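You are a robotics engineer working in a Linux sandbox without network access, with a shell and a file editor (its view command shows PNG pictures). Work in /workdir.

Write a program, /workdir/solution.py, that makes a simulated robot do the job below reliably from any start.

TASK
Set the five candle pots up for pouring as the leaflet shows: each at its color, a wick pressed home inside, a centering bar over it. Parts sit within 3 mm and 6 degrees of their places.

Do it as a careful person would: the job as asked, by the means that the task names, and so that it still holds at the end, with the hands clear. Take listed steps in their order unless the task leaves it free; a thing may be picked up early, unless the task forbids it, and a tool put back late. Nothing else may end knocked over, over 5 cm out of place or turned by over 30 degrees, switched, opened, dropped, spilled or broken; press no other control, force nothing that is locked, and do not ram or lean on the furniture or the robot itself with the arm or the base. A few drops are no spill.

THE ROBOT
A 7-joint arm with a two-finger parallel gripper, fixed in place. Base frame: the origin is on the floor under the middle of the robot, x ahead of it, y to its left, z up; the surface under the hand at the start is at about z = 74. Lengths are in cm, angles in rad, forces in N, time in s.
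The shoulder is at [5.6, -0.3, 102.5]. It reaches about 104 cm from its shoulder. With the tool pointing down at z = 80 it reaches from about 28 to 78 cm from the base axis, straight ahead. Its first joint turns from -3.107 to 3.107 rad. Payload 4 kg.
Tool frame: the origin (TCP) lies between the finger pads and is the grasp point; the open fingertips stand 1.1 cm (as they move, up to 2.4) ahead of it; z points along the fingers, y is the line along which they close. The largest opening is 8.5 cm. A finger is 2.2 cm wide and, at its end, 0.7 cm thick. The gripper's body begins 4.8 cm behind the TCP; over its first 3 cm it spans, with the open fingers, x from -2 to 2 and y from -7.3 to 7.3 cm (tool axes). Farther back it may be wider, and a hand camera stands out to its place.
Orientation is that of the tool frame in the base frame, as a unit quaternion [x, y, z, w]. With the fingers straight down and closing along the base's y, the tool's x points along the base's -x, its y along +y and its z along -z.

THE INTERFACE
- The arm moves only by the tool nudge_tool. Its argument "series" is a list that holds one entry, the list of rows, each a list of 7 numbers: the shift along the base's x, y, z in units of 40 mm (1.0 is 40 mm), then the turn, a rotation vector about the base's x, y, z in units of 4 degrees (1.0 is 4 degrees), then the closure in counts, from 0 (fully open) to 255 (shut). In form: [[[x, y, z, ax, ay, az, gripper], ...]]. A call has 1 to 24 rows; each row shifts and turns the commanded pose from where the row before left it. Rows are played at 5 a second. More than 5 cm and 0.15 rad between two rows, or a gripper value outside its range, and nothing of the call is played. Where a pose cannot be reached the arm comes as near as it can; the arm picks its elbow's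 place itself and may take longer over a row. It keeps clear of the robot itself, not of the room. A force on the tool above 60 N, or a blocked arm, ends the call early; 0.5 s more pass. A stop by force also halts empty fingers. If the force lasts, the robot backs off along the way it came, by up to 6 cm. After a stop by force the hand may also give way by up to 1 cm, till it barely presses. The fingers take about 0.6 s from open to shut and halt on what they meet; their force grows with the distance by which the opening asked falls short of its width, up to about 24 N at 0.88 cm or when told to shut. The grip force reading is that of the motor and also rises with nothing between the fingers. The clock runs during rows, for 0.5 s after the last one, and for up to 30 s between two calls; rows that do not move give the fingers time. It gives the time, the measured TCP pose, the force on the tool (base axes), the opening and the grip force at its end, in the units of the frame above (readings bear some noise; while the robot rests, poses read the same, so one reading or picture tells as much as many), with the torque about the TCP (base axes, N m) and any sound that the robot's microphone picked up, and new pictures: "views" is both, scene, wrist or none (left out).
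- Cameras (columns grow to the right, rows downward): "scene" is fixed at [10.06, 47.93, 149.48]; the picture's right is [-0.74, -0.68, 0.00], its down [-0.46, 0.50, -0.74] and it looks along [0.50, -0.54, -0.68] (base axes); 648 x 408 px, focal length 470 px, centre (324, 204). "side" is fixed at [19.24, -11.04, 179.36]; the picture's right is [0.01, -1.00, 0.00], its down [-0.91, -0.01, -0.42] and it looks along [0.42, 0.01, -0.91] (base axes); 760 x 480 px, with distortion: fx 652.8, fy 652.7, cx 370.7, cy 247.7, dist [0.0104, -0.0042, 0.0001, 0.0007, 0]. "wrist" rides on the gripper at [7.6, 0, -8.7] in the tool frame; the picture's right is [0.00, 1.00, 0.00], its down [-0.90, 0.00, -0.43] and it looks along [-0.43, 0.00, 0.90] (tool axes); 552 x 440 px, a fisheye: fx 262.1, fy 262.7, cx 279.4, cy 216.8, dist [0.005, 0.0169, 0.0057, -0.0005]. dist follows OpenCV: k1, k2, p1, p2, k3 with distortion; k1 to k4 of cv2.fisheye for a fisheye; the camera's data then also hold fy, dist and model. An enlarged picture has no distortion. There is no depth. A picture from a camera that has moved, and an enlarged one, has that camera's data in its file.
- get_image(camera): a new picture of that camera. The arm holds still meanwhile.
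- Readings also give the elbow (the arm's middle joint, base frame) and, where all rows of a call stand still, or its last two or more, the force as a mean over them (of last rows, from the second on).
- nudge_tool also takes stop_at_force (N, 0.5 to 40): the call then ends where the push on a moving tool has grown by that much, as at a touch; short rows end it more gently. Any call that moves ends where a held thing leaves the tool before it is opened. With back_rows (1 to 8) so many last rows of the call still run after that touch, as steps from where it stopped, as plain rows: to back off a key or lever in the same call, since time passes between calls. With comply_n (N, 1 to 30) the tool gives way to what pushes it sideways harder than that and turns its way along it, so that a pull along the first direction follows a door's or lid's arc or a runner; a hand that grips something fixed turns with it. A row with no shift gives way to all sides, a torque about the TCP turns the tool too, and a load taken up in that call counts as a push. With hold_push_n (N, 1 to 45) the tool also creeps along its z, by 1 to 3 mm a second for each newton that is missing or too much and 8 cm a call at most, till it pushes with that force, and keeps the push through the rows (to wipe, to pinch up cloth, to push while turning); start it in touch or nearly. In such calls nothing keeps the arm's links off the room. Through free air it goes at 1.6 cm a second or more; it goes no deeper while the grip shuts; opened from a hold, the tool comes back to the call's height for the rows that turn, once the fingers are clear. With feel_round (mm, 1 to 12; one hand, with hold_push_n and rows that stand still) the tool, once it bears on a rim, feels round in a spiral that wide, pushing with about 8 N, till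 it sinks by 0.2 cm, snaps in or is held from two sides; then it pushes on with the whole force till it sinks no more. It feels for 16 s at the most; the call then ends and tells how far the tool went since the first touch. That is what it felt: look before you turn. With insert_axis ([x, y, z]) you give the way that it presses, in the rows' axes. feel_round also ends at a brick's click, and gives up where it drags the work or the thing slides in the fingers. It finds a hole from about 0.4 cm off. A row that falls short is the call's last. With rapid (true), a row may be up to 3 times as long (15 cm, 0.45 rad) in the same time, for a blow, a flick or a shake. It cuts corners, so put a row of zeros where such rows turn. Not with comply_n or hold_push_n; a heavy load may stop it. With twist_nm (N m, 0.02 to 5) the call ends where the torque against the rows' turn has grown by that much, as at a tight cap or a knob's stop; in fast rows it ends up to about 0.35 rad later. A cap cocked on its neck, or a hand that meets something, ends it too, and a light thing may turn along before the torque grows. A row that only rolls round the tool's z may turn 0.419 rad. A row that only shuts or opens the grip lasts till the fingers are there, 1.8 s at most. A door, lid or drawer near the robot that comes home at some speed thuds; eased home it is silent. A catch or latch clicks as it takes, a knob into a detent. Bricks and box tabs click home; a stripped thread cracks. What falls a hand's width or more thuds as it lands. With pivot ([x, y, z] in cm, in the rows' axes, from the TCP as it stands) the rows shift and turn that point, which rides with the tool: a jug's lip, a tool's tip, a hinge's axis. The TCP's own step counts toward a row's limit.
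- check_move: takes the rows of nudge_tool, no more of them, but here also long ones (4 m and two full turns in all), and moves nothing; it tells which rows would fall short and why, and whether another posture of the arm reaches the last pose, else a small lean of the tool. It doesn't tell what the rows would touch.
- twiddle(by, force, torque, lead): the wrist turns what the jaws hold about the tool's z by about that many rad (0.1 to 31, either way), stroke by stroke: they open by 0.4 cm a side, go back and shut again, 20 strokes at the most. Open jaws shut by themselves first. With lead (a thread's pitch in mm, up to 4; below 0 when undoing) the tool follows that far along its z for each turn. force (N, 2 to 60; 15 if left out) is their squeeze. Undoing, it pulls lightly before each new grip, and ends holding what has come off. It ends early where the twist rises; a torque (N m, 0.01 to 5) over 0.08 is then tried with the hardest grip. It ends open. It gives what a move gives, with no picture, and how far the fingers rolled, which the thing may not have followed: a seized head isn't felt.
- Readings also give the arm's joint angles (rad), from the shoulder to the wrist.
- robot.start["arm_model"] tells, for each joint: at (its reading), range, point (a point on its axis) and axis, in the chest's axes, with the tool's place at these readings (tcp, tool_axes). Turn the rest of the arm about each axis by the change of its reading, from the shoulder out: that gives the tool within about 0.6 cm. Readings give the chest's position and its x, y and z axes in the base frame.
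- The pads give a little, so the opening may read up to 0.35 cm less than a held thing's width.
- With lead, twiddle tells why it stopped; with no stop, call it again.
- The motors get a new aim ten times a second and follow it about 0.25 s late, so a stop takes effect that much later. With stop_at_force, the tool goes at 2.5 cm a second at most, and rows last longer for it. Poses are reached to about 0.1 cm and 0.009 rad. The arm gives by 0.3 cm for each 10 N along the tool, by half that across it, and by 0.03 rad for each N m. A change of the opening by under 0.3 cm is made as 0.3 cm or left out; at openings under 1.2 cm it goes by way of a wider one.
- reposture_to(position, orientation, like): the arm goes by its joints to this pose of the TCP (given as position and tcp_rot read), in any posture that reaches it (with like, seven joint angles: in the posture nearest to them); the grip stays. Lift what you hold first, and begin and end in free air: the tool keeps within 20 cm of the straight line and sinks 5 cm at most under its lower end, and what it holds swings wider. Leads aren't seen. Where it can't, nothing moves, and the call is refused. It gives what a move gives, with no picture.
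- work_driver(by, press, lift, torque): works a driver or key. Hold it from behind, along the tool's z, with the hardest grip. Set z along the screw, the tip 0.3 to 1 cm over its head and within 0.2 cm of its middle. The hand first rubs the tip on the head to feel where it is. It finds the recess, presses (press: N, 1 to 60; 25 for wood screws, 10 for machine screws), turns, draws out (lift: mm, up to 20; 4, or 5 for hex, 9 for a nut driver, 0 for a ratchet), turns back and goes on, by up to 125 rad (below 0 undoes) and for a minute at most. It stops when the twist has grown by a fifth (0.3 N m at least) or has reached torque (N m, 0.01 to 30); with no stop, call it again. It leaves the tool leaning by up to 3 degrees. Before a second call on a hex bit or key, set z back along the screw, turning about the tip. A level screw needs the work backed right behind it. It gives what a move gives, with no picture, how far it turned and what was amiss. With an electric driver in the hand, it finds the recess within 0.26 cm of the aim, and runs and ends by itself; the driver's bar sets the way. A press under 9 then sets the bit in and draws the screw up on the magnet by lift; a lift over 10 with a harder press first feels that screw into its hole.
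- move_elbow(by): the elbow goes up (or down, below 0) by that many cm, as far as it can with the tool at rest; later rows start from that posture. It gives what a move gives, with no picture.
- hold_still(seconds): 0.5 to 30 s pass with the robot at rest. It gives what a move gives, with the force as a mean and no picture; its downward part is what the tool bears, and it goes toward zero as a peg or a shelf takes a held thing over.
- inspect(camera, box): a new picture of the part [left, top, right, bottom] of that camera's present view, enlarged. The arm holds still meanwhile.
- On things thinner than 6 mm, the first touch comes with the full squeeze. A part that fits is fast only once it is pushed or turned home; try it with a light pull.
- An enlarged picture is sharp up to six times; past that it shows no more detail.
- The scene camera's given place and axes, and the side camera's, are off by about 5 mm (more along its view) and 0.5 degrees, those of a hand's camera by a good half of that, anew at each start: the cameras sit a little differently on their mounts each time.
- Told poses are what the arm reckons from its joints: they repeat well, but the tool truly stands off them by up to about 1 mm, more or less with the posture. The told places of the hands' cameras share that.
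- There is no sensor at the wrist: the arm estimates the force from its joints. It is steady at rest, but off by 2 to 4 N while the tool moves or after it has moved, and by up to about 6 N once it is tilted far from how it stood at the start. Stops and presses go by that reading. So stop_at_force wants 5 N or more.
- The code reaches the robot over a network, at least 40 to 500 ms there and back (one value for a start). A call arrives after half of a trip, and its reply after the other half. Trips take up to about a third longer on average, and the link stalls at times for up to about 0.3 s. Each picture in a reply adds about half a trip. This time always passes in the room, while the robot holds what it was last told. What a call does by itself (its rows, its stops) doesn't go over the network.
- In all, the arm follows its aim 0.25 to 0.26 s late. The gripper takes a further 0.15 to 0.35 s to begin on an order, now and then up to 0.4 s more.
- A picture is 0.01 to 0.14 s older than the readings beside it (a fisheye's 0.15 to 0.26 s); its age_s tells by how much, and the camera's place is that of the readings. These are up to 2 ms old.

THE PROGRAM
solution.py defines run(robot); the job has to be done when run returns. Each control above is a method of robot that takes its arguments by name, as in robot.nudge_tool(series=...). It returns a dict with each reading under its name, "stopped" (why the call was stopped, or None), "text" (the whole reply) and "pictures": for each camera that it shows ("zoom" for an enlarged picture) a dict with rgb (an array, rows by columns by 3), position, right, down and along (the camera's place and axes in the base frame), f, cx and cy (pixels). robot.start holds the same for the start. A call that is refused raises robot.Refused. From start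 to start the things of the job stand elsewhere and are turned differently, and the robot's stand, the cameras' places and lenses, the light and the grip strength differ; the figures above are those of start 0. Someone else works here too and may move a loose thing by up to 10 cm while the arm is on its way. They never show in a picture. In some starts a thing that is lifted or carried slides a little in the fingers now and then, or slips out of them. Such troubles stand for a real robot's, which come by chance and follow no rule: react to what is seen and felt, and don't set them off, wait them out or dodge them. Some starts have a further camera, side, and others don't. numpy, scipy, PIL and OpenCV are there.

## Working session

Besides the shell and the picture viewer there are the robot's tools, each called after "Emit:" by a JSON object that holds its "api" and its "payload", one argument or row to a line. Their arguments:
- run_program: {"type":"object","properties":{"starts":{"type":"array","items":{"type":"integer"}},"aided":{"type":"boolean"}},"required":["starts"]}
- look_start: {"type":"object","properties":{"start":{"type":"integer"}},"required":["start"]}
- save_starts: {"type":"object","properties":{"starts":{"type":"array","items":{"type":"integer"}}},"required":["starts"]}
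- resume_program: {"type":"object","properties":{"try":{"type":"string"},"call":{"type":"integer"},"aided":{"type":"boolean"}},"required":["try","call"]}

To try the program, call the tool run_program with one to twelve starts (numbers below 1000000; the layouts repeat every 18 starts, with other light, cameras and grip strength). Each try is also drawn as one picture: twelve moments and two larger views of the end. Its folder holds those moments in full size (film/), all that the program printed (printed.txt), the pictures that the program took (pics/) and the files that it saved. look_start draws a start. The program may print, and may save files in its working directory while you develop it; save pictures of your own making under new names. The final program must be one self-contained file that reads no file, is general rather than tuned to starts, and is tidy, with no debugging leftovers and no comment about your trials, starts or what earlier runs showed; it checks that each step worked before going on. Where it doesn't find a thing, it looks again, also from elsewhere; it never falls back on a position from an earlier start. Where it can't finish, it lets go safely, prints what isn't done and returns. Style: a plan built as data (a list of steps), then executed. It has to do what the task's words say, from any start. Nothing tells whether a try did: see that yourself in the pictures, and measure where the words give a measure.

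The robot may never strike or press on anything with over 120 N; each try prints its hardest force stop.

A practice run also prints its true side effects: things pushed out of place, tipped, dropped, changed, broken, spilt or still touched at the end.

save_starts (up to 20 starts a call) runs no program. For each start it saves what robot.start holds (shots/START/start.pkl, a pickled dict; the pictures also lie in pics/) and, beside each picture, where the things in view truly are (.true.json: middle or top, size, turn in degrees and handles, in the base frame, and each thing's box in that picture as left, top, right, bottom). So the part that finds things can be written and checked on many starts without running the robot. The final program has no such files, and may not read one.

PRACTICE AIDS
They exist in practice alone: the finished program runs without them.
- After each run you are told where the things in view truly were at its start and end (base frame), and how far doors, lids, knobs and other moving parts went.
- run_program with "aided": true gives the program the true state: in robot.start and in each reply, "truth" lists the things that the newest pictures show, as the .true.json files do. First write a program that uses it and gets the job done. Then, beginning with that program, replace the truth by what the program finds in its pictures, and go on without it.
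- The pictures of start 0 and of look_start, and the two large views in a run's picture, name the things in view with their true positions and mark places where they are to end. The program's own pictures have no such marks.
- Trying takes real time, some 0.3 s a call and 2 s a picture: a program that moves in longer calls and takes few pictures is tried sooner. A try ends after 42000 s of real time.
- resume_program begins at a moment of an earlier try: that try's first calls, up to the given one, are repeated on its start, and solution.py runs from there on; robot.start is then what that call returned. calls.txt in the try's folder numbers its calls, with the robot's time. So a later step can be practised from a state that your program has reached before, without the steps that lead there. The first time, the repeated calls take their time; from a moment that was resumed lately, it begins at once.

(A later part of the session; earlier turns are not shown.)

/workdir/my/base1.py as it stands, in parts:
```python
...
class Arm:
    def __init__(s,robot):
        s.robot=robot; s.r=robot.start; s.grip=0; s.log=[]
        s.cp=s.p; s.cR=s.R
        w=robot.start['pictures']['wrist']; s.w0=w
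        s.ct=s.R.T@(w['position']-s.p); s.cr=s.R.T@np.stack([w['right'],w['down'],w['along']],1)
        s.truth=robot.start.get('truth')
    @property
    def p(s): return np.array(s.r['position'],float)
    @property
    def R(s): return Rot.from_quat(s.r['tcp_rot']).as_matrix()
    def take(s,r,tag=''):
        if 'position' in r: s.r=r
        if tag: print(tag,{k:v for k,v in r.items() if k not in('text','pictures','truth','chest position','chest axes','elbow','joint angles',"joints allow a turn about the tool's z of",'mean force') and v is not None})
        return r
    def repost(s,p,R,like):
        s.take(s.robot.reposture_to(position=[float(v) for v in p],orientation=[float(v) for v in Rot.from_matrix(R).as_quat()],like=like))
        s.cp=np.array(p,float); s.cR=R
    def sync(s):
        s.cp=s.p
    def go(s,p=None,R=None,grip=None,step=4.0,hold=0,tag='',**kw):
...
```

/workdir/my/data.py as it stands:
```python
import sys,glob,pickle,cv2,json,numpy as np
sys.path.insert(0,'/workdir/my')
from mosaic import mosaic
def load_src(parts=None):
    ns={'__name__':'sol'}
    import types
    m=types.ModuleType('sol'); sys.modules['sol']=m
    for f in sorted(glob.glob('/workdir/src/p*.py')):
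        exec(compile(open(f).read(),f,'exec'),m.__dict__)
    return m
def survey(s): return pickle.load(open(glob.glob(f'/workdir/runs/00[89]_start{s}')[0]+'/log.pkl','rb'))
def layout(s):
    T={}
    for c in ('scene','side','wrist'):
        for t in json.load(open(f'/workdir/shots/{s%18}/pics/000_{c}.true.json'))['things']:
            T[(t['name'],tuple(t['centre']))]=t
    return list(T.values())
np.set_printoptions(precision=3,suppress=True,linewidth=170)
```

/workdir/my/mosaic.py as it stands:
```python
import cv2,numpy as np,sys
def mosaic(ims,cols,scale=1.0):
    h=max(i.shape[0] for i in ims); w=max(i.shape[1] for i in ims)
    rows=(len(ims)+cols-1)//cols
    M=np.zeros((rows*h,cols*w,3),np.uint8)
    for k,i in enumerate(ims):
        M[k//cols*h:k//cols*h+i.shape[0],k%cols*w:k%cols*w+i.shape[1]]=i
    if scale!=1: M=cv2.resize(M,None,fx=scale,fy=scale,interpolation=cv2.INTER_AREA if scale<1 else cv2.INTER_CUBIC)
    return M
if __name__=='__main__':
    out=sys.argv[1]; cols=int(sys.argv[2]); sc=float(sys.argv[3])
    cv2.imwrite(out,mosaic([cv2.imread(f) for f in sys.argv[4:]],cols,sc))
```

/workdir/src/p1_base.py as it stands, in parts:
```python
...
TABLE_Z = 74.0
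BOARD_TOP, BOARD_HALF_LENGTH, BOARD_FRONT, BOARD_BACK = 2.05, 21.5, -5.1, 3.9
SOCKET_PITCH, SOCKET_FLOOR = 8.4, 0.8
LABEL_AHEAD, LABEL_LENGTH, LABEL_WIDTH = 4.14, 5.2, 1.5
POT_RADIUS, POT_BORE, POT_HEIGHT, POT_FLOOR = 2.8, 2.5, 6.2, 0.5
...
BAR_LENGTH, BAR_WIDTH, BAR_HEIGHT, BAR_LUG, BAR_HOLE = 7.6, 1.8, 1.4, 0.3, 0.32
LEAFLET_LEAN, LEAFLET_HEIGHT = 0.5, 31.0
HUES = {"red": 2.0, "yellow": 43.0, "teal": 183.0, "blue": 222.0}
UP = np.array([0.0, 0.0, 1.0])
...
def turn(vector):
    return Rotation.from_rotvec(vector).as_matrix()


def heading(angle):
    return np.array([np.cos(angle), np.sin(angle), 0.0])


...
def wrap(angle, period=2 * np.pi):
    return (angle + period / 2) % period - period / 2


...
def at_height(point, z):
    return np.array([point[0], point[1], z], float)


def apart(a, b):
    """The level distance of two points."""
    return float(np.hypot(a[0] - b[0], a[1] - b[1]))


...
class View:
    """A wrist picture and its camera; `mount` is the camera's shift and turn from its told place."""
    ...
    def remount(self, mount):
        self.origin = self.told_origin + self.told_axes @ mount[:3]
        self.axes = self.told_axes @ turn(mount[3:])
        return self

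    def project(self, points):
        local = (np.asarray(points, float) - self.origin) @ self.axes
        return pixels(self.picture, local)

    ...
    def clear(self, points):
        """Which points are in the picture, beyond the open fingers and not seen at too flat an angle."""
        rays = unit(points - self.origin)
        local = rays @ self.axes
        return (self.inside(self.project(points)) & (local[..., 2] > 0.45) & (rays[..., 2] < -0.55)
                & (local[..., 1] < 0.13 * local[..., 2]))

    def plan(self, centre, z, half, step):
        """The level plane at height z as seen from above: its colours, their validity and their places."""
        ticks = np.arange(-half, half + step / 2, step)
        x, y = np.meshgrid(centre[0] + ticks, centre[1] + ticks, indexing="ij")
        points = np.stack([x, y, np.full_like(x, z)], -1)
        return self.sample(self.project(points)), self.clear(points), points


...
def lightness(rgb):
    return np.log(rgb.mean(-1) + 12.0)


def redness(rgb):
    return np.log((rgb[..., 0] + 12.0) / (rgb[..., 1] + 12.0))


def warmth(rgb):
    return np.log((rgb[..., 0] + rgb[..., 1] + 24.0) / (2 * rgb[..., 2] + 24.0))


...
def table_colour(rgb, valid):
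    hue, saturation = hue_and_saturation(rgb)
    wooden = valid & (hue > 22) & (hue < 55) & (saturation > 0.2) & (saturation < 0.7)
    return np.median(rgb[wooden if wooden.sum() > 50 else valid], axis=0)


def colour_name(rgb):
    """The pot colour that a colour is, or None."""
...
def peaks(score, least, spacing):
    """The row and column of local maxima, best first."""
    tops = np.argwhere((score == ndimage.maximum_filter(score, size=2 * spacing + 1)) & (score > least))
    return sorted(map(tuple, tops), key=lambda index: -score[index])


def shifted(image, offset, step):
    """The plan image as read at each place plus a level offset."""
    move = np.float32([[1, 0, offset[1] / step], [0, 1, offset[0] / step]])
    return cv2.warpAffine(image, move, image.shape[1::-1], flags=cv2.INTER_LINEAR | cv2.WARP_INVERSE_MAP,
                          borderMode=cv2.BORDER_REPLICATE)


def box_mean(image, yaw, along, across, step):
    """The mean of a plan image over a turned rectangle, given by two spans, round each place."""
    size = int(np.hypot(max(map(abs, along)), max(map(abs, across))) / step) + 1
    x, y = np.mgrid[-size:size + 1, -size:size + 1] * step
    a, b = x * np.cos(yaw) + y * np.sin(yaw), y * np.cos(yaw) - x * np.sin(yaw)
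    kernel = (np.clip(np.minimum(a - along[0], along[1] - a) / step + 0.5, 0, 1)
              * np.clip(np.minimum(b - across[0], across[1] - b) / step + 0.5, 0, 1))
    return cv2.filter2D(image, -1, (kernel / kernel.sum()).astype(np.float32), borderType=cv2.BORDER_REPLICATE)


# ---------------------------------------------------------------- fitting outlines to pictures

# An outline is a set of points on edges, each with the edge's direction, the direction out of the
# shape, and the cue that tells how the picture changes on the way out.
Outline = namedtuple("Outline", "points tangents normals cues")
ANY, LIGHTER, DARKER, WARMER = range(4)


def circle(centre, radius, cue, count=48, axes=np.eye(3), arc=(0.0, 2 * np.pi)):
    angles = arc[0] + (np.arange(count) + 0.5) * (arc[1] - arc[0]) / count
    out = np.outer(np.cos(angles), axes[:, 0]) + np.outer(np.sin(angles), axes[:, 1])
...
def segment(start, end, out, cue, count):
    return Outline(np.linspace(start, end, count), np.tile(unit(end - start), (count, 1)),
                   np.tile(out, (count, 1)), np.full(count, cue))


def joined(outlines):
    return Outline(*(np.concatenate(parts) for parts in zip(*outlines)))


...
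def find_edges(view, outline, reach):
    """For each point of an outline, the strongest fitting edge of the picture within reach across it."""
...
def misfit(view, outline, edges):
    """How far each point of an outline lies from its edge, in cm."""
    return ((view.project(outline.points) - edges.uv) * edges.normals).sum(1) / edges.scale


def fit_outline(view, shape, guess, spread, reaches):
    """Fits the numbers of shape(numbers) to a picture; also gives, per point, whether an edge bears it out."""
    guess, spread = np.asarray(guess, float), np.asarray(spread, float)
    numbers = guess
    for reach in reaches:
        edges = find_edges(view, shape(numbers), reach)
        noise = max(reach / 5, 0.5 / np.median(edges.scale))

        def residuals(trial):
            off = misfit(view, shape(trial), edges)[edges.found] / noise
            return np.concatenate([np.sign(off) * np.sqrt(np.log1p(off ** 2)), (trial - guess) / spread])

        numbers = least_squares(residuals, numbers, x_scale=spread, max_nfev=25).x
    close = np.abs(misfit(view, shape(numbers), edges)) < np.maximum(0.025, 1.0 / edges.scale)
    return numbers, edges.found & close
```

```bash
cd /workdir && python - <<'E'
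s=open('src/p1_base.py').read()
a=s.index('def shifted('); b=s.index('# ---------------------------------------------------------------- fitting outlines')
s=s[:a]+'''def shifted(image, offset, step):
    """The plan image as read at each place plus a level offset."""
    move = np.float32([[1, 0, offset[1] / step], [0, 1, offset[0] / step]])
    return cv2.warpAffine(image, move, image.shape[1::-1], flags=cv2.INTER_LINEAR | cv2.WARP_INVERSE_MAP,
                          borderMode=cv2.BORDER_REPLICATE)


def box_mean(image, yaw, along, across, step):
    """The mean of a plan image over a turned rectangle, given by two spans, round each place."""
    size = int(np.hypot(max(map(abs, along)), max(map(abs, across))) / step) + 1
    x, y = np.mgrid[-size:size + 1, -size:size + 1] * step
    a, b = x * np.cos(yaw) + y * np.sin(yaw), y * np.cos(yaw) - x * np.sin(yaw)
    kernel = (np.clip(np.minimum(a - along[0], along[1] - a) / step + 0.5, 0, 1)
              * np.clip(np.minimum(b - across[0], across[1] - b) / step + 0.5, 0, 1))
    return cv2.filter2D(image.astype(np.float32), -1, (kernel / kernel.sum()).astype(np.float32),
                        borderType=cv2.BORDER_REPLICATE)


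def best_matches(score_at, yaws, points, least, spacing):
    """The score, place and yaw of the best matches of a pattern that is tried at several yaws."""
    scores = np.stack([score_at(yaw) for yaw in yaws])
    best = scores.max(0)
    return [(best[index], points[index], yaws[scores[:, index[0], index[1]].argmax()])
            for index in peaks(best, least, spacing)]


'''+s[b:]
s=s.replace("LEAFLET_LEAN, LEAFLET_HEIGHT = 0.5, 31.0","LEAFLET_HALF_WIDTH, LEAFLET_LEAN, LEAFLET_HEIGHT, LEAFLET_DEPTH = 21.0, 0.52, 26.0, 18.0")
open('src/p1_base.py','w').write(s)
E
cat > my/t_plan.py <<'E'
import sys; sys.path.insert(0,'my')
from data import *
m=load_src()
ims=[]
for s,k in [(20,0),(23,5),(27,4),(31,0),(33,3),(19,5)]:
    v=m.View(survey(s)[k]['pic'],np.zeros(6))
    c=v.origin+v.axes[:,2]*0
    rgb,valid,pts=v.plan(v.origin,75.4,34,0.2)
    t=m.table_colour(rgb,valid)
    r=m.redness(rgb)-m.redness(t); l=m.lightness(rgb)-m.lightness(t); w=m.warmth(rgb)-m.warmth(t)
    g=lambda a:cv2.cvtColor(np.clip(a,0,255).astype(np.uint8)*valid,cv2.COLOR_GRAY2BGR)
    ims+=[(rgb[...,::-1]*valid[...,None]).astype(np.uint8),g(100+r*900),g(170+l*150),g(128+w*400)]
cv2.imwrite('my/a.png',mosaic([i[::-1,::-1] for i in ims],4,1.1))
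E
python my/t_plan.py
```

```text
(no output)
```

View /workdir/my/a.png

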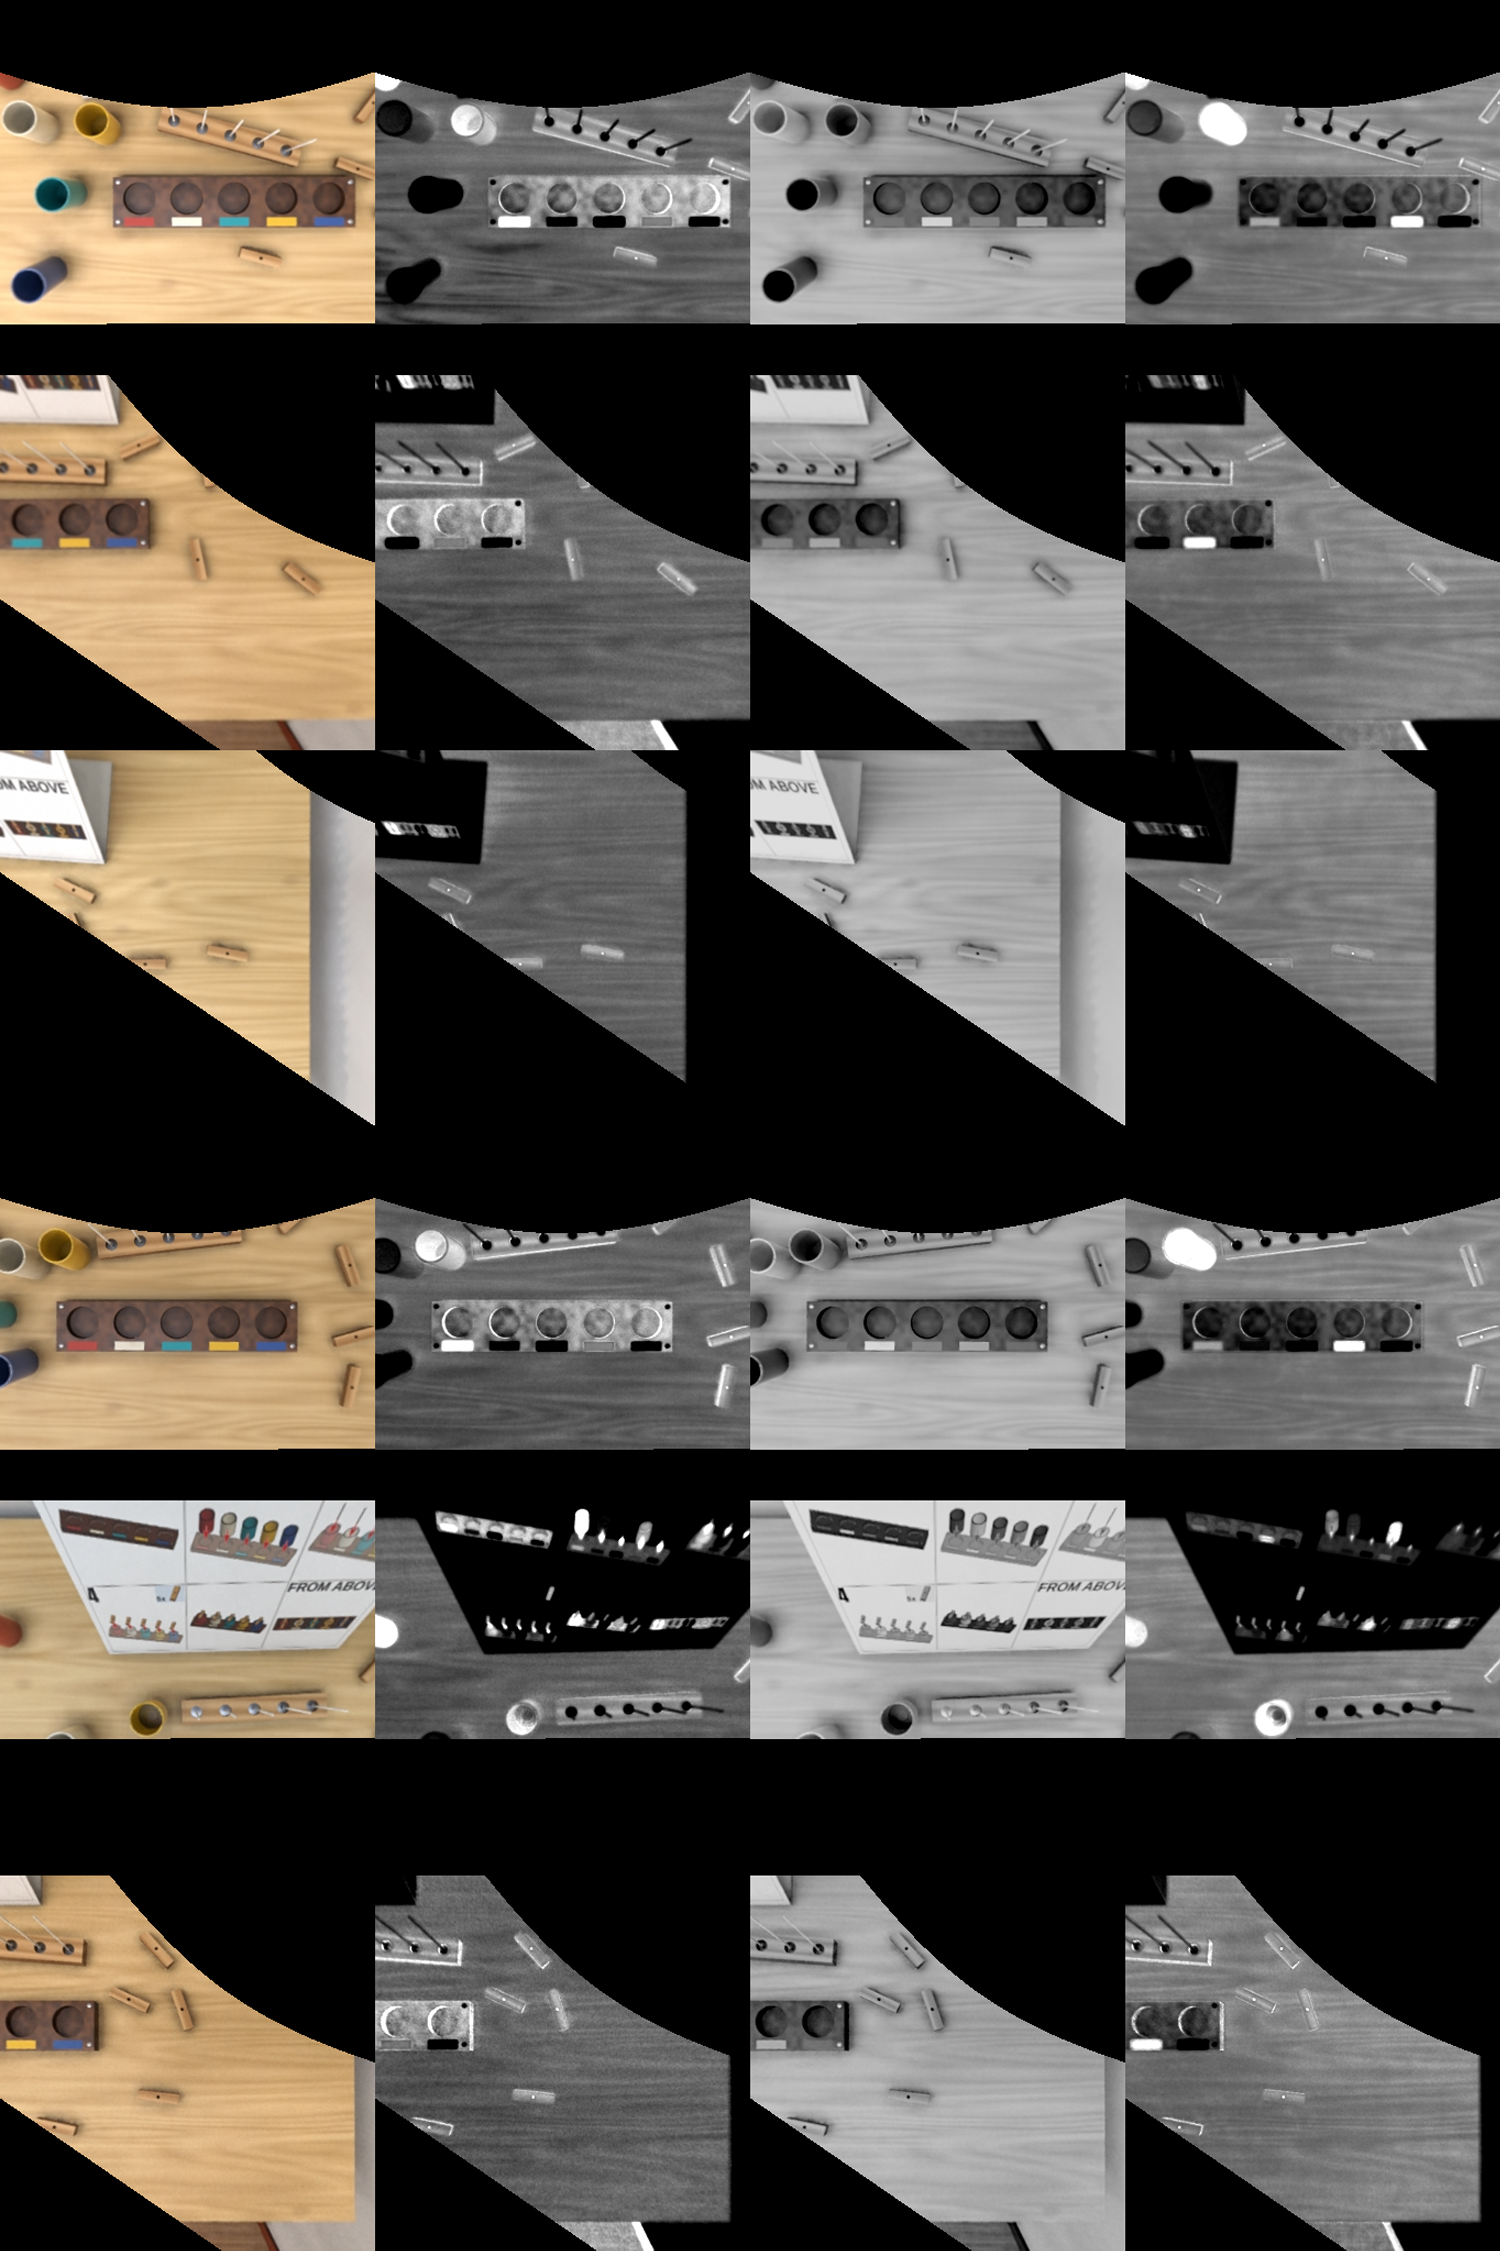

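```bash
cd /workdir && cat > src/p2_find.py <<'E'


# ---------------------------------------------------------------- the board, the wick stand and the leaflet

@dataclass
class Frame:
    """Where something lies on the table: its middle, and the yaw of its x axis."""
    centre: np.ndarray
    yaw: float

    @property
    def axes(self):
        return turn(UP * self.yaw)

    def place(self, x, y, height):
        return at_height(self.centre, TABLE_Z) + self.axes @ [x, y, height]

    def local(self, points):
        return (points - at_height(self.centre, TABLE_Z)) @ self.axes


def socket(board, index, height):
    return board.place(0.0, (index - 2) * SOCKET_PITCH, height)


def label_colours(view, board):
    spots = [[board.place(-LABEL_AHEAD, (index - 2) * SOCKET_PITCH + y, BOARD_TOP) for y in (-1.5, -0.5, 0.5, 1.5)]
             for index in range(5)]
    return [colour_name(rgb) for rgb in np.median(view.colours(np.array(spots)), axis=1)]


def label_outline(board):
    """The edges of the five labels."""
    x, y = board.axes[:, 0], board.axes[:, 1]
    parts = []
    for index in range(5):
        middle = board.place(-LABEL_AHEAD, (index - 2) * SOCKET_PITCH, BOARD_TOP)
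        for side in (-1, 1):
            long, short = middle + side * x * LABEL_WIDTH / 2, middle + side * y * LABEL_LENGTH / 2
            parts.append(segment(long - 2.2 * y, long + 2.2 * y, side * x, ANY, 8))
            parts.append(segment(short - 0.45 * x, short + 0.45 * x, side * y, ANY, 5))
    return joined(parts)


def find_board(view):
    """The board, as a dark strip with five differently coloured labels, and these colours; or None."""
    step = 0.3
    rgb, valid, points = view.plan(view.origin, TABLE_Z + BOARD_TOP, 40, step)
    dark = np.where(valid, lightness(rgb) < lightness(table_colour(rgb, valid)) - 0.4, 0.5)
    length = (-BOARD_HALF_LENGTH, BOARD_HALF_LENGTH)

    def score_at(yaw):
        return (box_mean(dark, yaw, (-3.2, BOARD_BACK), length, step)
                - box_mean(dark, yaw, (BOARD_FRONT - 1.5, BOARD_BACK + 1.5), (-23.5, 23.5), step) * 0.9
                + box_mean(dark, yaw, (BOARD_FRONT, BOARD_BACK), length, step) * 0.6
                - box_mean(dark, yaw, (-4.8, -3.5), length, step) * 0.1)

    for _, centre, yaw in best_matches(score_at, np.arange(-np.pi / 2, np.pi / 2, 0.04), points, 0.3, 8)[:3]:
        numbers, borne = fit_outline(view, lambda n: label_outline(Frame(n[:2], n[2])), [*centre[:2], yaw],
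                                     [1, 1, 0.05], (0.7, 0.5, 0.25))
        board = Frame(numbers[:2], numbers[2])
        colours = label_colours(view, board)
        if borne.mean() > 0.5 and set(colours) == {"cream", *HUES}:
            return board, colours
    return None


def calibrate(views, board):
    """The board's frame and the camera's mount that explain the labels in all views; and how well."""
    spread = np.array([1, 1, 0.05, 0.4, 0.4, 0.4, 0.01, 0.01, 0.01])
    guess = np.array([*board.centre, board.yaw, 0, 0, 0, 0, 0, 0])
    numbers = guess

    def misfits(trial):
        outline = label_outline(Frame(trial[:2], trial[2]))
        return np.concatenate([misfit(view.remount(trial[3:]), outline, edges)[edges.found]
                               for view, edges in zip(views, found)])

    for reach in (0.7, 0.4, 0.2, 0.12):
        found = [find_edges(view.remount(numbers[3:]), label_outline(Frame(numbers[:2], numbers[2])), reach)
                 for view in views]
        numbers = least_squares(lambda n: np.concatenate([softened(misfits(n) * 4 / reach), (n - guess) / spread]),
                                numbers, x_scale=spread, max_nfev=20).x
    return Frame(numbers[:2], numbers[2]), numbers[3:], float(np.median(np.abs(misfits(numbers))))


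def find_leaflet(view):
    """The score and frame (middle of the lower edge, x to the back) of the leaflet, or None."""
    step = 0.4
    rgb, valid, points = view.plan(view.origin, TABLE_Z, 50, step)
    table = table_colour(rgb, valid)
    white = (warmth(rgb) < warmth(table) - 0.25) & (lightness(rgb) > lightness(table) - 0.3)
    wooden = (np.abs(warmth(rgb) - warmth(table)) < 0.2) & (lightness(rgb) > lightness(table) - 0.6)
    paper = valid * (white * 1.0 - wooden)
    half = LEAFLET_HALF_WIDTH

    def score_at(yaw):
        return (box_mean(paper, yaw, (0, 2.5), (-half, half), step) * 2.5
                - box_mean(paper, yaw, (-2, 2.5), (-half - 4, half + 4), step) * 2.4)

    matches = best_matches(score_at, view.bearing + np.arange(-1.0, 1.0, 0.04), points, 0.5, 10)
    return (matches[0][0], Frame(matches[0][1][:2], matches[0][2])) if matches else None


# ---------------------------------------------------------------- loose parts, seen from afar

def find_pots(view, rim_z):
    """The score, colour and rim middle of each upright pot with its rim at that height."""
    step = 0.2
    rgb, valid, points = view.plan(view.origin, rim_z, 34, step)
    table = table_colour(rgb, valid)
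    light = cv2.GaussianBlur(lightness(rgb), (0, 0), 0.5)
    rays = [heading(angle) for angle in np.arange(24) * np.pi / 12]
    steps = [shifted(light, 2.68 * ray, step) - shifted(light, 2.15 * ray, step) for ray in rays]
    score = np.mean(np.clip(steps, -0.3, 0.12), axis=0) / 0.12
    pots = []
    for index in peaks(score * valid, 0.55, 15):
        ring = points[index] + np.array(rays) * POT_BORE * 1.06
        inner = view.colours(points[index] + np.array(rays) * POT_BORE * 0.9)
        rim = view.colours(ring)
        colour = colour_name(np.median((rim + inner) / 2, axis=0))
        if colour == "cream" and np.median(lightness(rim)) < lightness(table) - 0.4:
            continue
        if colour and view.clear(ring).all():
            pots.append((score[index], colour, points[index]))
    return pots


def find_bars(view):
    """The score, top middle and yaw of each bar on the table, and how dark its hole is."""
    step = 0.2
    rgb, valid, points = view.plan(view.origin, TABLE_Z + BAR_HEIGHT, 36, step)
    table = table_colour(rgb, valid)
    red, light = redness(rgb) - redness(table), lightness(rgb) - lightness(table)
    wooden = valid & (np.abs(warmth(rgb) - warmth(table) - 0.08) < 0.25) & (light > -0.75) & (np.abs(red) < 0.25)
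    red = np.where(wooden, np.clip(red, -0.06, 0.14), 0.02)
    hole = cv2.GaussianBlur(light, (0, 0), 3.0) - cv2.GaussianBlur(light, (0, 0), 0.8)

    def score_at(yaw):
        halves = [box_mean(red, yaw, span, (-0.8, 0.8), step) for span in ((-3.7, 0), (0, 3.7))]
        sides = [box_mean(red, yaw, (-3.7, 3.7), span, step) for span in ((-2.6, -1.4), (1.4, 2.6))]
        ends = [box_mean(red, yaw, span, (-0.8, 0.8), step) for span in ((-5.5, -4.2), (4.2, 5.5))]
        solid = box_mean(wooden, yaw, (-3.7, 3.7), (-0.8, 0.8), step)
        return (np.min(halves, 0) - 0.6 * np.max(sides, 0) - 0.4 * np.max(ends, 0) + 0.1 * np.clip(hole, 0, 0.3)) * (solid > 0.9)

    bars = []
    for score, top, yaw in best_matches(score_at, np.arange(0, np.pi, 0.1), points, 0.025, 10):
        index = tuple(np.rint((top - points[0, 0])[:2] / step).astype(int))
        bars.append((score, top, yaw, hole[index]))
    return bars


def find_tabs(view, z):
    """The score and middle of each grey wick tab that lies on wood at that height."""
    step = 0.15
    rgb, valid, points = view.plan(view.origin, z, 30, step)
    table = table_colour(rgb, valid)
    grey = np.clip((warmth(table) - warmth(rgb)) / 0.35, 0, 1) * valid
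    wood = (valid & (np.abs(warmth(rgb) - warmth(table) - 0.08) < 0.25)).astype(np.float32)
    rays = [heading(angle) for angle in np.arange(12) * np.pi / 6]
    score = (np.mean([shifted(grey, 0.65 * ray, step) for ray in rays], axis=0)
             * np.mean([shifted(wood, 1.6 * ray, step) for ray in rays], axis=0))
    score = cv2.GaussianBlur(score, (0, 0), 1.5)
    return [(score[index], points[index]) for index in peaks(score, 0.45, 12)]
E
python - <<'E'
s=open('/workdir/src/p1_base.py').read()
s=s.replace('''    def project(self, points):''','''    @property
    def bearing(self):
        """The way that the top of the picture points."""
        return bearing(-self.axes[:, 1])

    def project(self, points):''')
s=s.replace('''def fit_outline(''','''def softened(residuals):
    """Residuals whose squares grow only slowly beyond 1, so that stray edges count little."""
    return np.sign(residuals) * np.sqrt(np.log1p(residuals ** 2))


def fit_outline(''')
s=s.replace("np.concatenate([np.sign(off) * np.sqrt(np.log1p(off ** 2)), (trial","np.concatenate([softened(off), (trial")
open('/workdir/src/p1_base.py','w').write(s)
E
cat > my/t_board.py <<'E'
import sys,time; sys.path.insert(0,'my')
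from data import *
m=load_src()
for s in range(18,36):
    L=survey(s); V=[m.View(e['pic'],np.zeros(6)) for e in L]
    t=time.time(); b=m.find_board(V[0]); t1=time.time()-t
    t=time.time(); lf=m.find_leaflet(V[3]); t2=time.time()-t
    print(s,b and (b[0].centre,round(b[0].yaw,3),''.join(c[0] for c in b[1])),lf and (round(lf[0],2),lf[1].centre,round(lf[1].yaw,2)),'%.1f %.1f'%(t1,t2))
E
python my/t_board.py
```

```text
18 (array([59.161, -8.108]), np.float64(-0.001), 'bytcr') (np.float32(2.39), array([81.25, -4.85]), np.float64(0.2)) 1.7 0.4
19 (array([59.633,  6.718]), np.float64(-0.0), 'bytcr') (np.float32(2.32), array([81.84, 18.04]), np.float64(-0.0)) 1.5 0.3
20 (array([59.747, -8.305]), np.float64(0.001), 'bytcr') (np.float32(2.27), array([80.17, -2.01]), np.float64(0.12)) 1.5 0.4
21 (array([ 59.954, -13.253]), np.float64(0.002), 'bytcr') (np.float32(2.39), array([ 83.8 , -12.14]), np.float64(0.08)) 1.5 0.4
22 (array([59.338, -2.97 ]), np.float64(0.001), 'bytcr') (np.float32(2.3), array([83.85,  5.55]), np.float64(-0.12)) 1.5 0.4
23 (array([59.882, -2.928]), np.float64(0.006), 'bytcr') (np.float32(2.27), array([78.22,  1.21]), np.float64(-0.0)) 1.6 0.4
24 (array([60.002, -8.197]), np.float64(-0.003), 'bytcr') (np.float32(2.29), array([ 82.24, -11.23]), np.float64(0.16)) 1.5 0.4
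25 (array([59.325,  7.214]), np.float64(-0.0), 'bytcr') (np.float32(2.34), array([82.43,  7.16]), np.float64(0.0)) 1.5 0.4
26 (array([59.446, -3.287]), np.float64(0.007), 'bytcr') (np.float32(2.42), array([83.  , -6.98]), np.float64(-0.08)) 1.6 0.4
27 (array([59.784,  6.769]), np.float64(0.0), 'bytcr') (np.float32(2.34), array([79.44, -2.91]), np.float64(-0.08)) 1.6 0.4
28 (array([ 59.429, -13.275]), np.float64(-0.008), 'bytcr') (np.float32(2.22), array([ 78.87, -13.21]), np.float64(0.08)) 1.6 0.4
29 (array([59.119, -8.209]), np.float64(0.003), 'bytcr') (np.float32(2.31), array([ 81.3, -20. ]), np.float64(0.12)) 1.6 0.3
30 (array([ 59.625, -12.826]), np.float64(0.001), 'bytcr') (np.float32(2.35), array([78.47, -8.42]), np.float64(-0.08)) 1.5 0.4
31 (array([59.901,  1.95 ]), np.float64(-0.004), 'bytcr') (np.float32(2.33), array([85.74,  7.66]), np.float64(0.04)) 1.6 0.4
32 (array([59.813,  6.641]), np.float64(-0.004), 'bytcr') (np.float32(2.4), array([82.95, 16.07]), np.float64(-0.04)) 1.6 0.4
33 (array([59.656, -8.154]), np.float64(-0.006), 'bytcr') (np.float32(2.27), array([83.  , -7.75]), np.float64(0.04)) 1.6 0.4
34 (array([59.969, -7.609]), np.float64(-0.001), 'bytcr') (np.float32(2.28), array([ 79.43, -16.34]), np.float64(0.0)) 1.5 0.4
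35 (array([59.198, -2.75 ]), np.float64(-0.002), 'bytcr') (np.float32(2.33), array([82.45, -4.81]), np.float64(0.12)) 1.5 0.4
```

```bash
cd /workdir && cat > my/t_parts.py <<'E'
import sys,time; sys.path.insert(0,'my')
from data import *
m=load_src()
what=sys.argv[1]
for s in range(18,36):
    L=survey(s); V=[m.View(e['pic'],np.zeros(6)) for e in L]; T=layout(s)
    for e in L:
        for t in e['truth'] or []:
            if not any(t['name']==u['name'] and m.apart(t['centre'],u['centre'])<0.5 for u in T): T.append(t)
    t0=time.time()
    if what=='pot':
        tr=[t for t in T if 'pot' in t['name']]
        D=[(k,sc,c,p) for k,v in enumerate(V) for sc,c,p in m.find_pots(v,80.2)]
        ok=lambda d,t: m.apart(d[3],t['centre'])<1.2 and d[2] in t['name']
    if what=='bar':
        tr=[t for t in T if 'bar' in t['name']]
        D=[(k,sc,(y,h),p) for k,v in enumerate(V) for sc,p,y,h in m.find_bars(v)]
        ok=lambda d,t: m.apart(d[3],t['centre'])<1.5 and abs(m.wrap(d[2][0]-np.radians(t['yaw']),np.pi))<0.25
    if what=='tab':
        tr=[t for t in T if 'tabbed' in t['name']]
        D=[(k,sc,'',p) for k,v in enumerate(V) for sc,p in m.find_tabs(v,75.2)]
        ok=lambda d,t: m.apart(d[3],t['centre'])<1.2
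    out=f'{s} {time.time()-t0:.0f}s '
    for t in tr:
        g=[d for d in D if ok(d,t)]
        out+=' | '+t['name'][:3]+(' %d %.3f e%.1f'%(len(g),max(d[1] for d in g),m.apart(max(g,key=lambda d:d[1])[3],t['centre'])) if g else ' MISS '+str(t['centre']))
        if what=='bar' and g: out+=' h%.2f'%max(g,key=lambda d:d[1])[2][1]
    fp=[d for d in D if not any(ok(d,t) for t in tr)]
    print(out,' FP',len(fp),[(d[0],round(float(d[1]),3),d[2] if what!='bar' else round(float(d[2][1]),2),int(d[3][0]),int(d[3][1])) for d in sorted(fp,key=lambda d:-d[1])[:3]])
E
python my/t_parts.py pot; python my/t_parts.py tab
```

```text
18 0s  | red 34 1.000 e1.2 | cre 6 1.000 e1.2 | tea 10 1.000 e1.1 | yel 16 1.000 e1.2 | blu 1 1.000 e0.7  FP 42 [(0, 1.0, 'cream', 45, 18), (0, 1.0, 'cream', 45, 19), (0, 1.0, 'cream', 45, 19)]
19 0s  | red 13 1.000 e0.2 | cre 8 1.000 e0.2 | tea 2 1.000 e0.7 | yel 42 1.000 e0.7 | blu 2 1.000 e0.3  FP 15 [(0, 1.0, 'cream', 47, 31), (0, 1.0, 'cream', 47, 31), (0, 1.0, 'cream', 47, 31)]
20 0s  | red 14 1.000 e0.2 | cre 24 1.000 e0.2 | tea 29 1.000 e0.3 | yel 30 1.000 e0.4 | blu MISS [46.0, 25.3, 77.1]  FP 25 [(0, 1.0, 'cream', 45, 25), (0, 1.0, 'cream', 45, 25), (0, 1.0, 'cream', 45, 25)]
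21 0s  | red 54 1.000 e0.4 | cre 13 1.000 e0.2 | tea 1 1.000 e0.3 | yel 20 1.000 e0.4 | blu MISS [41.3, 10.3, 77.1]  FP 25 [(0, 1.0, 'cream', 45, 0), (0, 1.0, 'cream', 45, 0), (0, 1.0, 'cream', 45, 0)]
22 0s  | red 12 1.000 e0.6 | cre 15 1.000 e0.5 | tea 32 1.000 e0.7 | yel 26 1.000 e0.5 | blu 6 1.000 e0.6  FP 11 [(1, 1.0, 'red', 58, 0), (0, 0.855, 'red', 67, 30), (3, 0.822, 'cream', 98, -7)]
23 0s  | red 46 1.000 e0.2 | cre 9 1.000 e0.2 | tea 16 1.000 e0.3 | yel 20 1.000 e0.2 | blu 6 1.000 e0.2  FP 13 [(1, 1.0, 'cream', 37, 21), (2, 1.0, 'cream', 66, 37), (1, 0.849, 'cream', 83, 4)]
24 0s  | red 33 1.000 e0.3 | cre 6 1.000 e0.2 | tea 20 1.000 e0.6 | yel 23 1.000 e0.5 | blu 13 1.000 e0.5  FP 19 [(0, 1.0, 'cream', 45, 7), (0, 1.0, 'cream', 45, 7), (0, 1.0, 'cream', 45, 7)]
25 0s  | red 20 1.000 e0.8 | cre 5 1.000 e0.5 | tea 10 1.000 e0.6 | yel 23 1.000 e0.6 | blu MISS [57.7, 44.4, 77.1]  FP 18 [(0, 1.0, 'cream', 44, 22), (0, 1.0, 'cream', 44, 22), (0, 1.0, 'cream', 44, 23)]
26 0s  | red 19 1.000 e1.0 | cre 8 1.000 e1.1 | tea 12 1.000 e1.0 | yel 8 1.000 e1.1 | blu MISS [42.4, 35.0, 77.1]  FP 24 [(0, 1.0, 'cream', 50, 24), (0, 1.0, 'cream', 50, 24), (0, 1.0, 'cream', 50, 24)]
27 0s  | red 16 1.000 e0.4 | cre 3 1.000 e0.1 | tea 3 1.000 e0.4 | yel 35 1.000 e0.6 | blu 15 1.000 e0.6  FP 15 [(2, 0.924, 'cream', 53, 47), (0, 0.795, 'cream', 53, 31), (5, 0.777, 'cream', 82, -3)]
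28 0s  | red 36 1.000 e0.2 | cre 28 1.000 e0.2 | tea 30 1.000 e0.5 | yel 14 1.000 e0.4 | blu 19 1.000 e0.3  FP 18 [(0, 1.0, 'cream', 61, 28), (0, 1.0, 'cream', 62, 28), (0, 1.0, 'cream', 62, 28)]
29 0s  | red 17 1.000 e0.8 | cre 19 1.000 e1.1 | tea 5 1.000 e0.7 | yel 19 1.000 e0.7 | blu MISS [55.9, 38.2, 77.1]  FP 34 [(0, 1.0, 'cream', 48, 18), (0, 1.0, 'cream', 48, 18), (0, 1.0, 'cream', 48, 18)]
30 0s  | red 15 1.000 e0.7 | cre 10 1.000 e0.3 | tea MISS [36.8, 14.0, 77.1] | yel 13 1.000 e0.4 | blu MISS [47.7, 24.9, 77.1]  FP 41 [(0, 1.0, 'cream', 47, 24), (0, 1.0, 'cream', 47, 24), (0, 1.0, 'cream', 47, 25)]
31 0s  | red 12 1.000 e0.1 | cre 10 1.000 e0.2 | tea 19 1.000 e0.3 | yel 30 1.000 e0.3 | blu 11 1.000 e0.3  FP 19 [(0, 1.0, 'cream', 51, 30), (0, 1.0, 'cream', 52, 30), (0, 1.0, 'cream', 52, 30)]
32 0s  | red 6 1.000 e0.5 | cre 5 1.000 e0.4 | tea 1 0.995 e0.6 | yel 27 1.000 e0.6 | blu MISS [57.1, 50.8, 77.1]  FP 11 [(2, 0.994, 'cream', 57, 51), (0, 0.878, 'red', 63, 31), (0, 0.768, 'cream', 51, 33)]
33 0s  | red 19 1.000 e0.6 | cre 12 1.000 e0.1 | tea 31 1.000 e0.3 | yel 19 1.000 e0.2 | blu MISS [46.6, 37.2, 77.1]  FP 13 [(3, 0.823, 'red', 84, 28), (1, 0.775, 'cream', 46, 37), (3, 0.729, 'cream', 102, 17)]
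34 0s  | red 30 1.000 e0.2 | cre 13 1.000 e0.4 | tea 19 1.000 e0.3 | yel 13 1.000 e0.6 | blu 6 1.000 e0.4  FP 20 [(1, 1.0, 'cream', 47, 18), (1, 1.0, 'cream', 47, 17), (1, 1.0, 'cream', 47, 17)]
35 0s  | red 17 1.000 e1.0 | cre 15 1.000 e0.9 | tea 11 1.000 e0.7 | yel 22 1.000 e0.9 | blu MISS [50.5, 41.6, 77.1]  FP 27 [(0, 1.0, 'cream', 47, 26), (0, 1.0, 'cream', 47, 26), (0, 1.0, 'cream', 47, 26)]
18 0s  | tab 2 0.913 e0.3 | tab 3 0.880 e0.3 | tab 3 0.840 e0.4 | tab 4 0.846 e0.4 | tab 4 0.778 e0.3  FP 20 [(0, 0.705, '', 54, -23), (0, 0.655, '', 54, -27), (0, 0.602, '', 54, -10)]
19 0s  | tab 3 0.904 e0.3 | tab 2 0.901 e0.2 | tab 2 0.920 e0.3 | tab 3 0.881 e0.2 | tab 3 0.871 e0.1  FP 16 [(1, 0.724, '', 55, 4), (1, 0.719, '', 55, 8), (0, 0.609, '', 55, -12)]
20 0s  | tab 2 0.923 e0.1 | tab 3 0.914 e0.2 | tab 3 0.898 e0.3 | tab 3 0.867 e0.3 | tab 3 0.711 e0.4  FP 19 [(0, 0.701, '', 55, -23), (0, 0.629, '', 55, -27), (5, 0.602, '', 55, -26)]
21 0s  | tab 2 0.921 e0.4 | tab 2 0.889 e0.2 | tab 4 0.879 e0.4 | tab 4 0.789 e0.4 | tab 4 0.826 e0.2  FP 16 [(0, 0.706, '', 55, -15), (0, 0.696, '', 55, -28), (5, 0.607, '', 55, -31)]
22 0s  | tab 2 0.919 e0.3 | tab 2 0.920 e0.4 | tab 3 0.910 e0.4 | tab 3 0.879 e0.4 | tab 4 0.860 e0.4  FP 18 [(0, 0.657, '', 55, -18), (0, 0.64, '', 55, -22), (1, 0.586, '', 55, 6)]
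23 0s  | tab 2 0.922 e0.2 | tab 2 0.917 e0.2 | tab 3 0.895 e0.3 | tab 3 0.866 e0.2 | tab 3 0.794 e0.2  FP 19 [(0, 0.674, '', 55, -18), (0, 0.619, '', 55, -22), (1, 0.572, '', 56, 6)]
24 0s  | tab 2 0.917 e0.5 | tab 2 0.908 e0.5 | tab 3 0.861 e0.4 | tab 4 0.842 e0.5 | tab 4 0.778 e0.3  FP 22 [(0, 0.712, '', 55, -23), (0, 0.653, '', 55, -27), (0, 0.637, '', 55, -10)]
25 0s  | tab 2 0.925 e0.3 | tab 2 0.918 e0.2 | tab 2 0.909 e0.4 | tab 3 0.866 e0.5 | tab 4 0.836 e0.4  FP 13 [(1, 0.724, '', 55, 8), (1, 0.721, '', 55, 4), (1, 0.563, '', 55, 27)]
26 0s  | tab 2 0.899 e0.4 | tab 2 0.906 e0.3 | tab 3 0.895 e0.2 | tab 3 0.866 e0.3 | tab 4 0.820 e0.3  FP 16 [(0, 0.681, '', 55, -17), (0, 0.659, '', 55, -21), (1, 0.576, '', 55, 3)]
27 0s  | tab 3 0.867 e0.3 | tab 3 0.884 e0.4 | tab 2 0.900 e0.3 | tab 3 0.904 e0.2 | tab 3 0.881 e0.2  FP 16 [(1, 0.741, '', 55, 8), (1, 0.725, '', 55, 4), (0, 0.606, '', 55, -12)]
28 0s  | tab 3 0.911 e0.5 | tab 3 0.896 e0.7 | tab 3 0.883 e0.8 | tab 4 0.844 e0.4 | tab 4 0.883 e0.5  FP 17 [(0, 0.726, '', 54, -29), (0, 0.698, '', 55, -16), (5, 0.637, '', 55, -31)]
29 0s  | tab 2 0.923 e0.7 | tab 2 0.876 e0.7 | tab 4 0.834 e0.6 | tab 4 0.787 e0.7 | tab 4 0.758 e0.8  FP 18 [(0, 0.702, '', 54, -23), (0, 0.621, '', 54, -27), (0, 0.591, '', 54, -10)]
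30 0s  | tab 2 0.917 e0.3 | tab 2 0.874 e0.3 | tab 4 0.863 e0.3 | tab 4 0.820 e0.3 | tab 4 0.796 e0.1  FP 18 [(0, 0.706, '', 55, -28), (0, 0.658, '', 55, -15), (5, 0.619, '', 55, -10)]
31 0s  | tab 4 0.912 e0.2 | tab 2 0.909 e0.2 | tab 2 0.909 e0.2 | tab 2 0.912 e0.1 | tab 2 0.842 e0.1  FP 14 [(1, 0.723, '', 55, 3), (0, 0.647, '', 55, -17), (0, 0.572, '', 55, -12)]
32 0s  | tab 3 0.925 e0.2 | tab 2 0.925 e0.2 | tab 2 0.926 e0.3 | tab 2 0.925 e0.4 | tab 3 0.888 e0.5  FP 19 [(1, 0.728, '', 56, 7), (1, 0.726, '', 56, 3), (0, 0.572, '', 55, -12)]
33 0s  | tab 2 0.916 e0.2 | tab 3 0.868 e0.2 | tab 4 0.873 e0.2 | tab 4 0.825 e0.3 | tab 4 0.779 e0.3  FP 17 [(0, 0.708, '', 55, -23), (0, 0.634, '', 55, -27), (0, 0.625, '', 55, -10)]
34 0s  | tab 2 0.927 e0.7 | tab 3 0.882 e0.7 | tab 3 0.865 e0.7 | tab 4 0.850 e0.6 | tab 4 0.795 e0.8  FP 20 [(0, 0.721, '', 55, -22), (0, 0.646, '', 55, -26), (0, 0.628, '', 55, -9)]
35 0s  | tab 2 0.919 e0.2 | tab 2 0.914 e0.4 | tab 2 0.898 e0.5 | tab 3 0.862 e0.6 | tab 4 0.779 e0.7  FP 18 [(0, 0.686, '', 54, -17), (0, 0.628, '', 54, -21), (1, 0.579, '', 54, 6)]
```

```bash
cd /workdir && python my/t_parts.py bar
```

```text
18 7s  | cen 2 0.085 e0.5 h0.31 | cen 2 0.085 e0.5 h0.43 | cen 3 0.076 e0.3 h0.44 | cen 1 0.096 e0.5 h0.60 | cen 1 0.086 e0.5 h0.36  FP 47 [(5, 0.067, 0.39, 69, -29), (0, 0.066, -0.02, 58, -12), (5, 0.062, 0.28, 66, -1)]
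19 9s  | cen 2 0.077 e0.3 h0.44 | cen 2 0.084 e0.2 h0.37 | cen 4 0.085 e0.9 h0.14 | cen 2 0.102 e0.3 h0.39 | cen 3 0.089 e0.3 h0.45  FP 37 [(1, 0.081, -0.01, 58, 1), (1, 0.059, -0.03, 58, 19), (5, 0.054, 0.27, 70, -7)]
20 9s  | cen 2 0.080 e0.4 h0.41 | cen 3 0.082 e0.4 h0.33 | cen 3 0.082 e0.0 h0.43 | cen 1 0.099 e0.2 h0.48 | cen 2 0.092 e0.4 h0.43  FP 45 [(1, 0.064, -0.01, 58, 3), (0, 0.063, -0.02, 59, -12), (1, 0.06, 0.15, 71, 1)]
21 9s  | cen 1 0.088 e0.5 h0.35 | cen 2 0.078 e0.4 h0.30 | cen 3 0.073 e0.4 h0.27 | cen 2 0.094 e0.5 h0.32 | cen 1 0.097 e0.5 h0.26  FP 46 [(0, 0.073, -0.02, 59, -17), (0, 0.06, 0.04, 59, -26), (1, 0.057, -0.03, 58, -1)]
22 10s  | cen 2 0.093 e0.8 h0.23 | cen 3 0.081 e0.3 h0.44 | cen 3 0.083 e1.1 h0.18 | cen 1 0.101 e0.5 h0.45 | cen 2 0.091 e0.2 h0.47  FP 41 [(1, 0.057, -0.02, 57, 9), (0, 0.057, -0.02, 58, -7), (1, 0.057, 0.21, 70, -4)]
23 10s  | cen 2 0.093 e1.2 h0.08 | cen 4 0.091 e0.4 h0.27 | cen 1 0.060 e0.2 h0.26 | cen 2 0.087 e0.3 h0.28 | cen 1 0.092 e0.1 h0.25  FP 37 [(0, 0.06, -0.01, 59, -7), (5, 0.052, -0.04, 61, -7), (0, 0.051, 0.05, 59, -15)]
24 9s  | cen 1 0.084 e0.4 h0.61 | cen 2 0.083 e0.4 h0.40 | cen 3 0.083 e0.4 h0.43 | cen 2 0.090 e0.3 h0.42 | cen 2 0.087 e0.7 h0.30  FP 41 [(0, 0.069, -0.02, 59, -12), (1, 0.063, -0.02, 58, 4), (5, 0.06, 0.29, 70, -17)]
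25 9s  | cen 2 0.084 e0.3 h0.31 | cen 2 0.080 e0.2 h0.32 | cen 3 0.080 e0.6 h0.23 | cen 2 0.091 e0.3 h0.32 | cen 1 0.097 e0.3 h0.39  FP 40 [(1, 0.078, 0.0, 57, 2), (1, 0.057, -0.02, 57, 19), (5, 0.055, 0.27, 70, -11)]
26 9s  | cen 2 0.084 e0.1 h0.34 | cen 4 0.090 e1.1 h0.38 | cen 1 0.078 e0.5 h0.29 | cen 2 0.094 e0.3 h0.40 | cen 1 0.086 e0.2 h0.34  FP 38 [(0, 0.058, -0.02, 58, -7), (5, 0.052, -0.01, 59, -7), (5, 0.052, 0.35, 69, -19)]
27 9s  | cen 2 0.086 e1.2 h0.13 | cen 2 0.087 e0.2 h0.32 | cen 4 0.080 e0.1 h0.26 | cen 2 0.091 e0.3 h0.42 | cen 1 0.087 e0.3 h0.33  FP 47 [(1, 0.064, -0.02, 58, 19), (1, 0.062, -0.01, 57, 2), (4, 0.058, 0.23, 59, -32)]
28 9s  | cen 2 0.085 e0.6 h0.55 | cen 2 0.081 e0.5 h0.57 | cen 1 0.080 e0.5 h0.30 | cen 2 0.095 e0.7 h0.41 | cen 1 0.086 e0.6 h0.40  FP 42 [(0, 0.065, -0.01, 58, -18), (1, 0.06, -0.03, 59, -2), (5, 0.055, -0.04, 59, -17)]
29 9s  | cen 2 0.074 e0.8 h0.34 | cen 4 0.081 e0.8 h0.38 | cen 1 0.070 e0.8 h0.28 | cen 1 0.094 e0.6 h0.30 | cen 2 0.082 e0.4 h0.26  FP 35 [(0, 0.064, -0.02, 58, -12), (1, 0.058, -0.03, 58, 3), (5, 0.055, -0.03, 58, -11)]
30 9s  | cen 2 0.077 e0.2 h0.33 | cen 1 0.077 e0.2 h0.31 | cen 1 0.078 e0.1 h0.30 | cen 2 0.086 e0.1 h0.32 | cen 1 0.089 e0.1 h0.28  FP 46 [(0, 0.073, -0.03, 59, -17), (5, 0.057, -0.03, 60, -17), (1, 0.053, -0.02, 57, 0)]
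31 9s  | cen 2 0.103 e1.2 h0.15 | cen 4 0.079 e0.4 h0.37 | cen 3 0.082 e0.3 h0.34 | cen 2 0.094 e0.4 h0.27 | cen 1 0.094 e0.5 h0.31  FP 36 [(5, 0.062, 0.2, 73, -2), (1, 0.061, -0.02, 58, 14), (5, 0.057, 0.2, 73, 1)]
32 9s  | cen 2 0.095 e0.6 h0.34 | cen 2 0.078 e0.5 h0.43 | cen 2 0.080 e0.6 h0.26 | cen 2 0.091 e0.6 h0.30 | cen 3 0.100 e0.4 h0.46  FP 39 [(1, 0.082, 0.01, 58, 1), (5, 0.067, 0.1, 77, -14), (5, 0.06, 0.3, 70, -3)]
33 9s  | cen 2 0.092 e0.2 h0.34 | cen 2 0.072 e0.2 h0.45 | cen 2 0.075 e0.2 h0.29 | cen 2 0.095 e0.2 h0.65 | cen 1 0.103 e0.2 h0.30  FP 38 [(0, 0.064, -0.02, 59, -12), (1, 0.059, -0.01, 57, 3), (5, 0.056, -0.03, 59, -11)]
34 9s  | cen 2 0.086 e0.4 h0.32 | cen 3 0.081 e0.8 h0.40 | cen 1 0.075 e0.9 h0.34 | cen 1 0.103 e0.6 h0.49 | cen 1 0.093 e0.7 h0.36  FP 45 [(1, 0.073, -0.03, 59, 4), (0, 0.067, -0.02, 59, -12), (5, 0.056, -0.04, 61, -12)]
35 9s  | cen 2 0.086 e0.5 h0.40 | cen 2 0.085 e0.3 h0.32 | cen 4 0.075 e0.8 h0.39 | cen 1 0.089 e0.7 h0.41 | cen 1 0.106 e0.8 h0.35  FP 43 [(5, 0.064, 0.27, 72, -12), (5, 0.063, 0.26, 71, -9), (5, 0.062, 0.21, 70, -4)]
```

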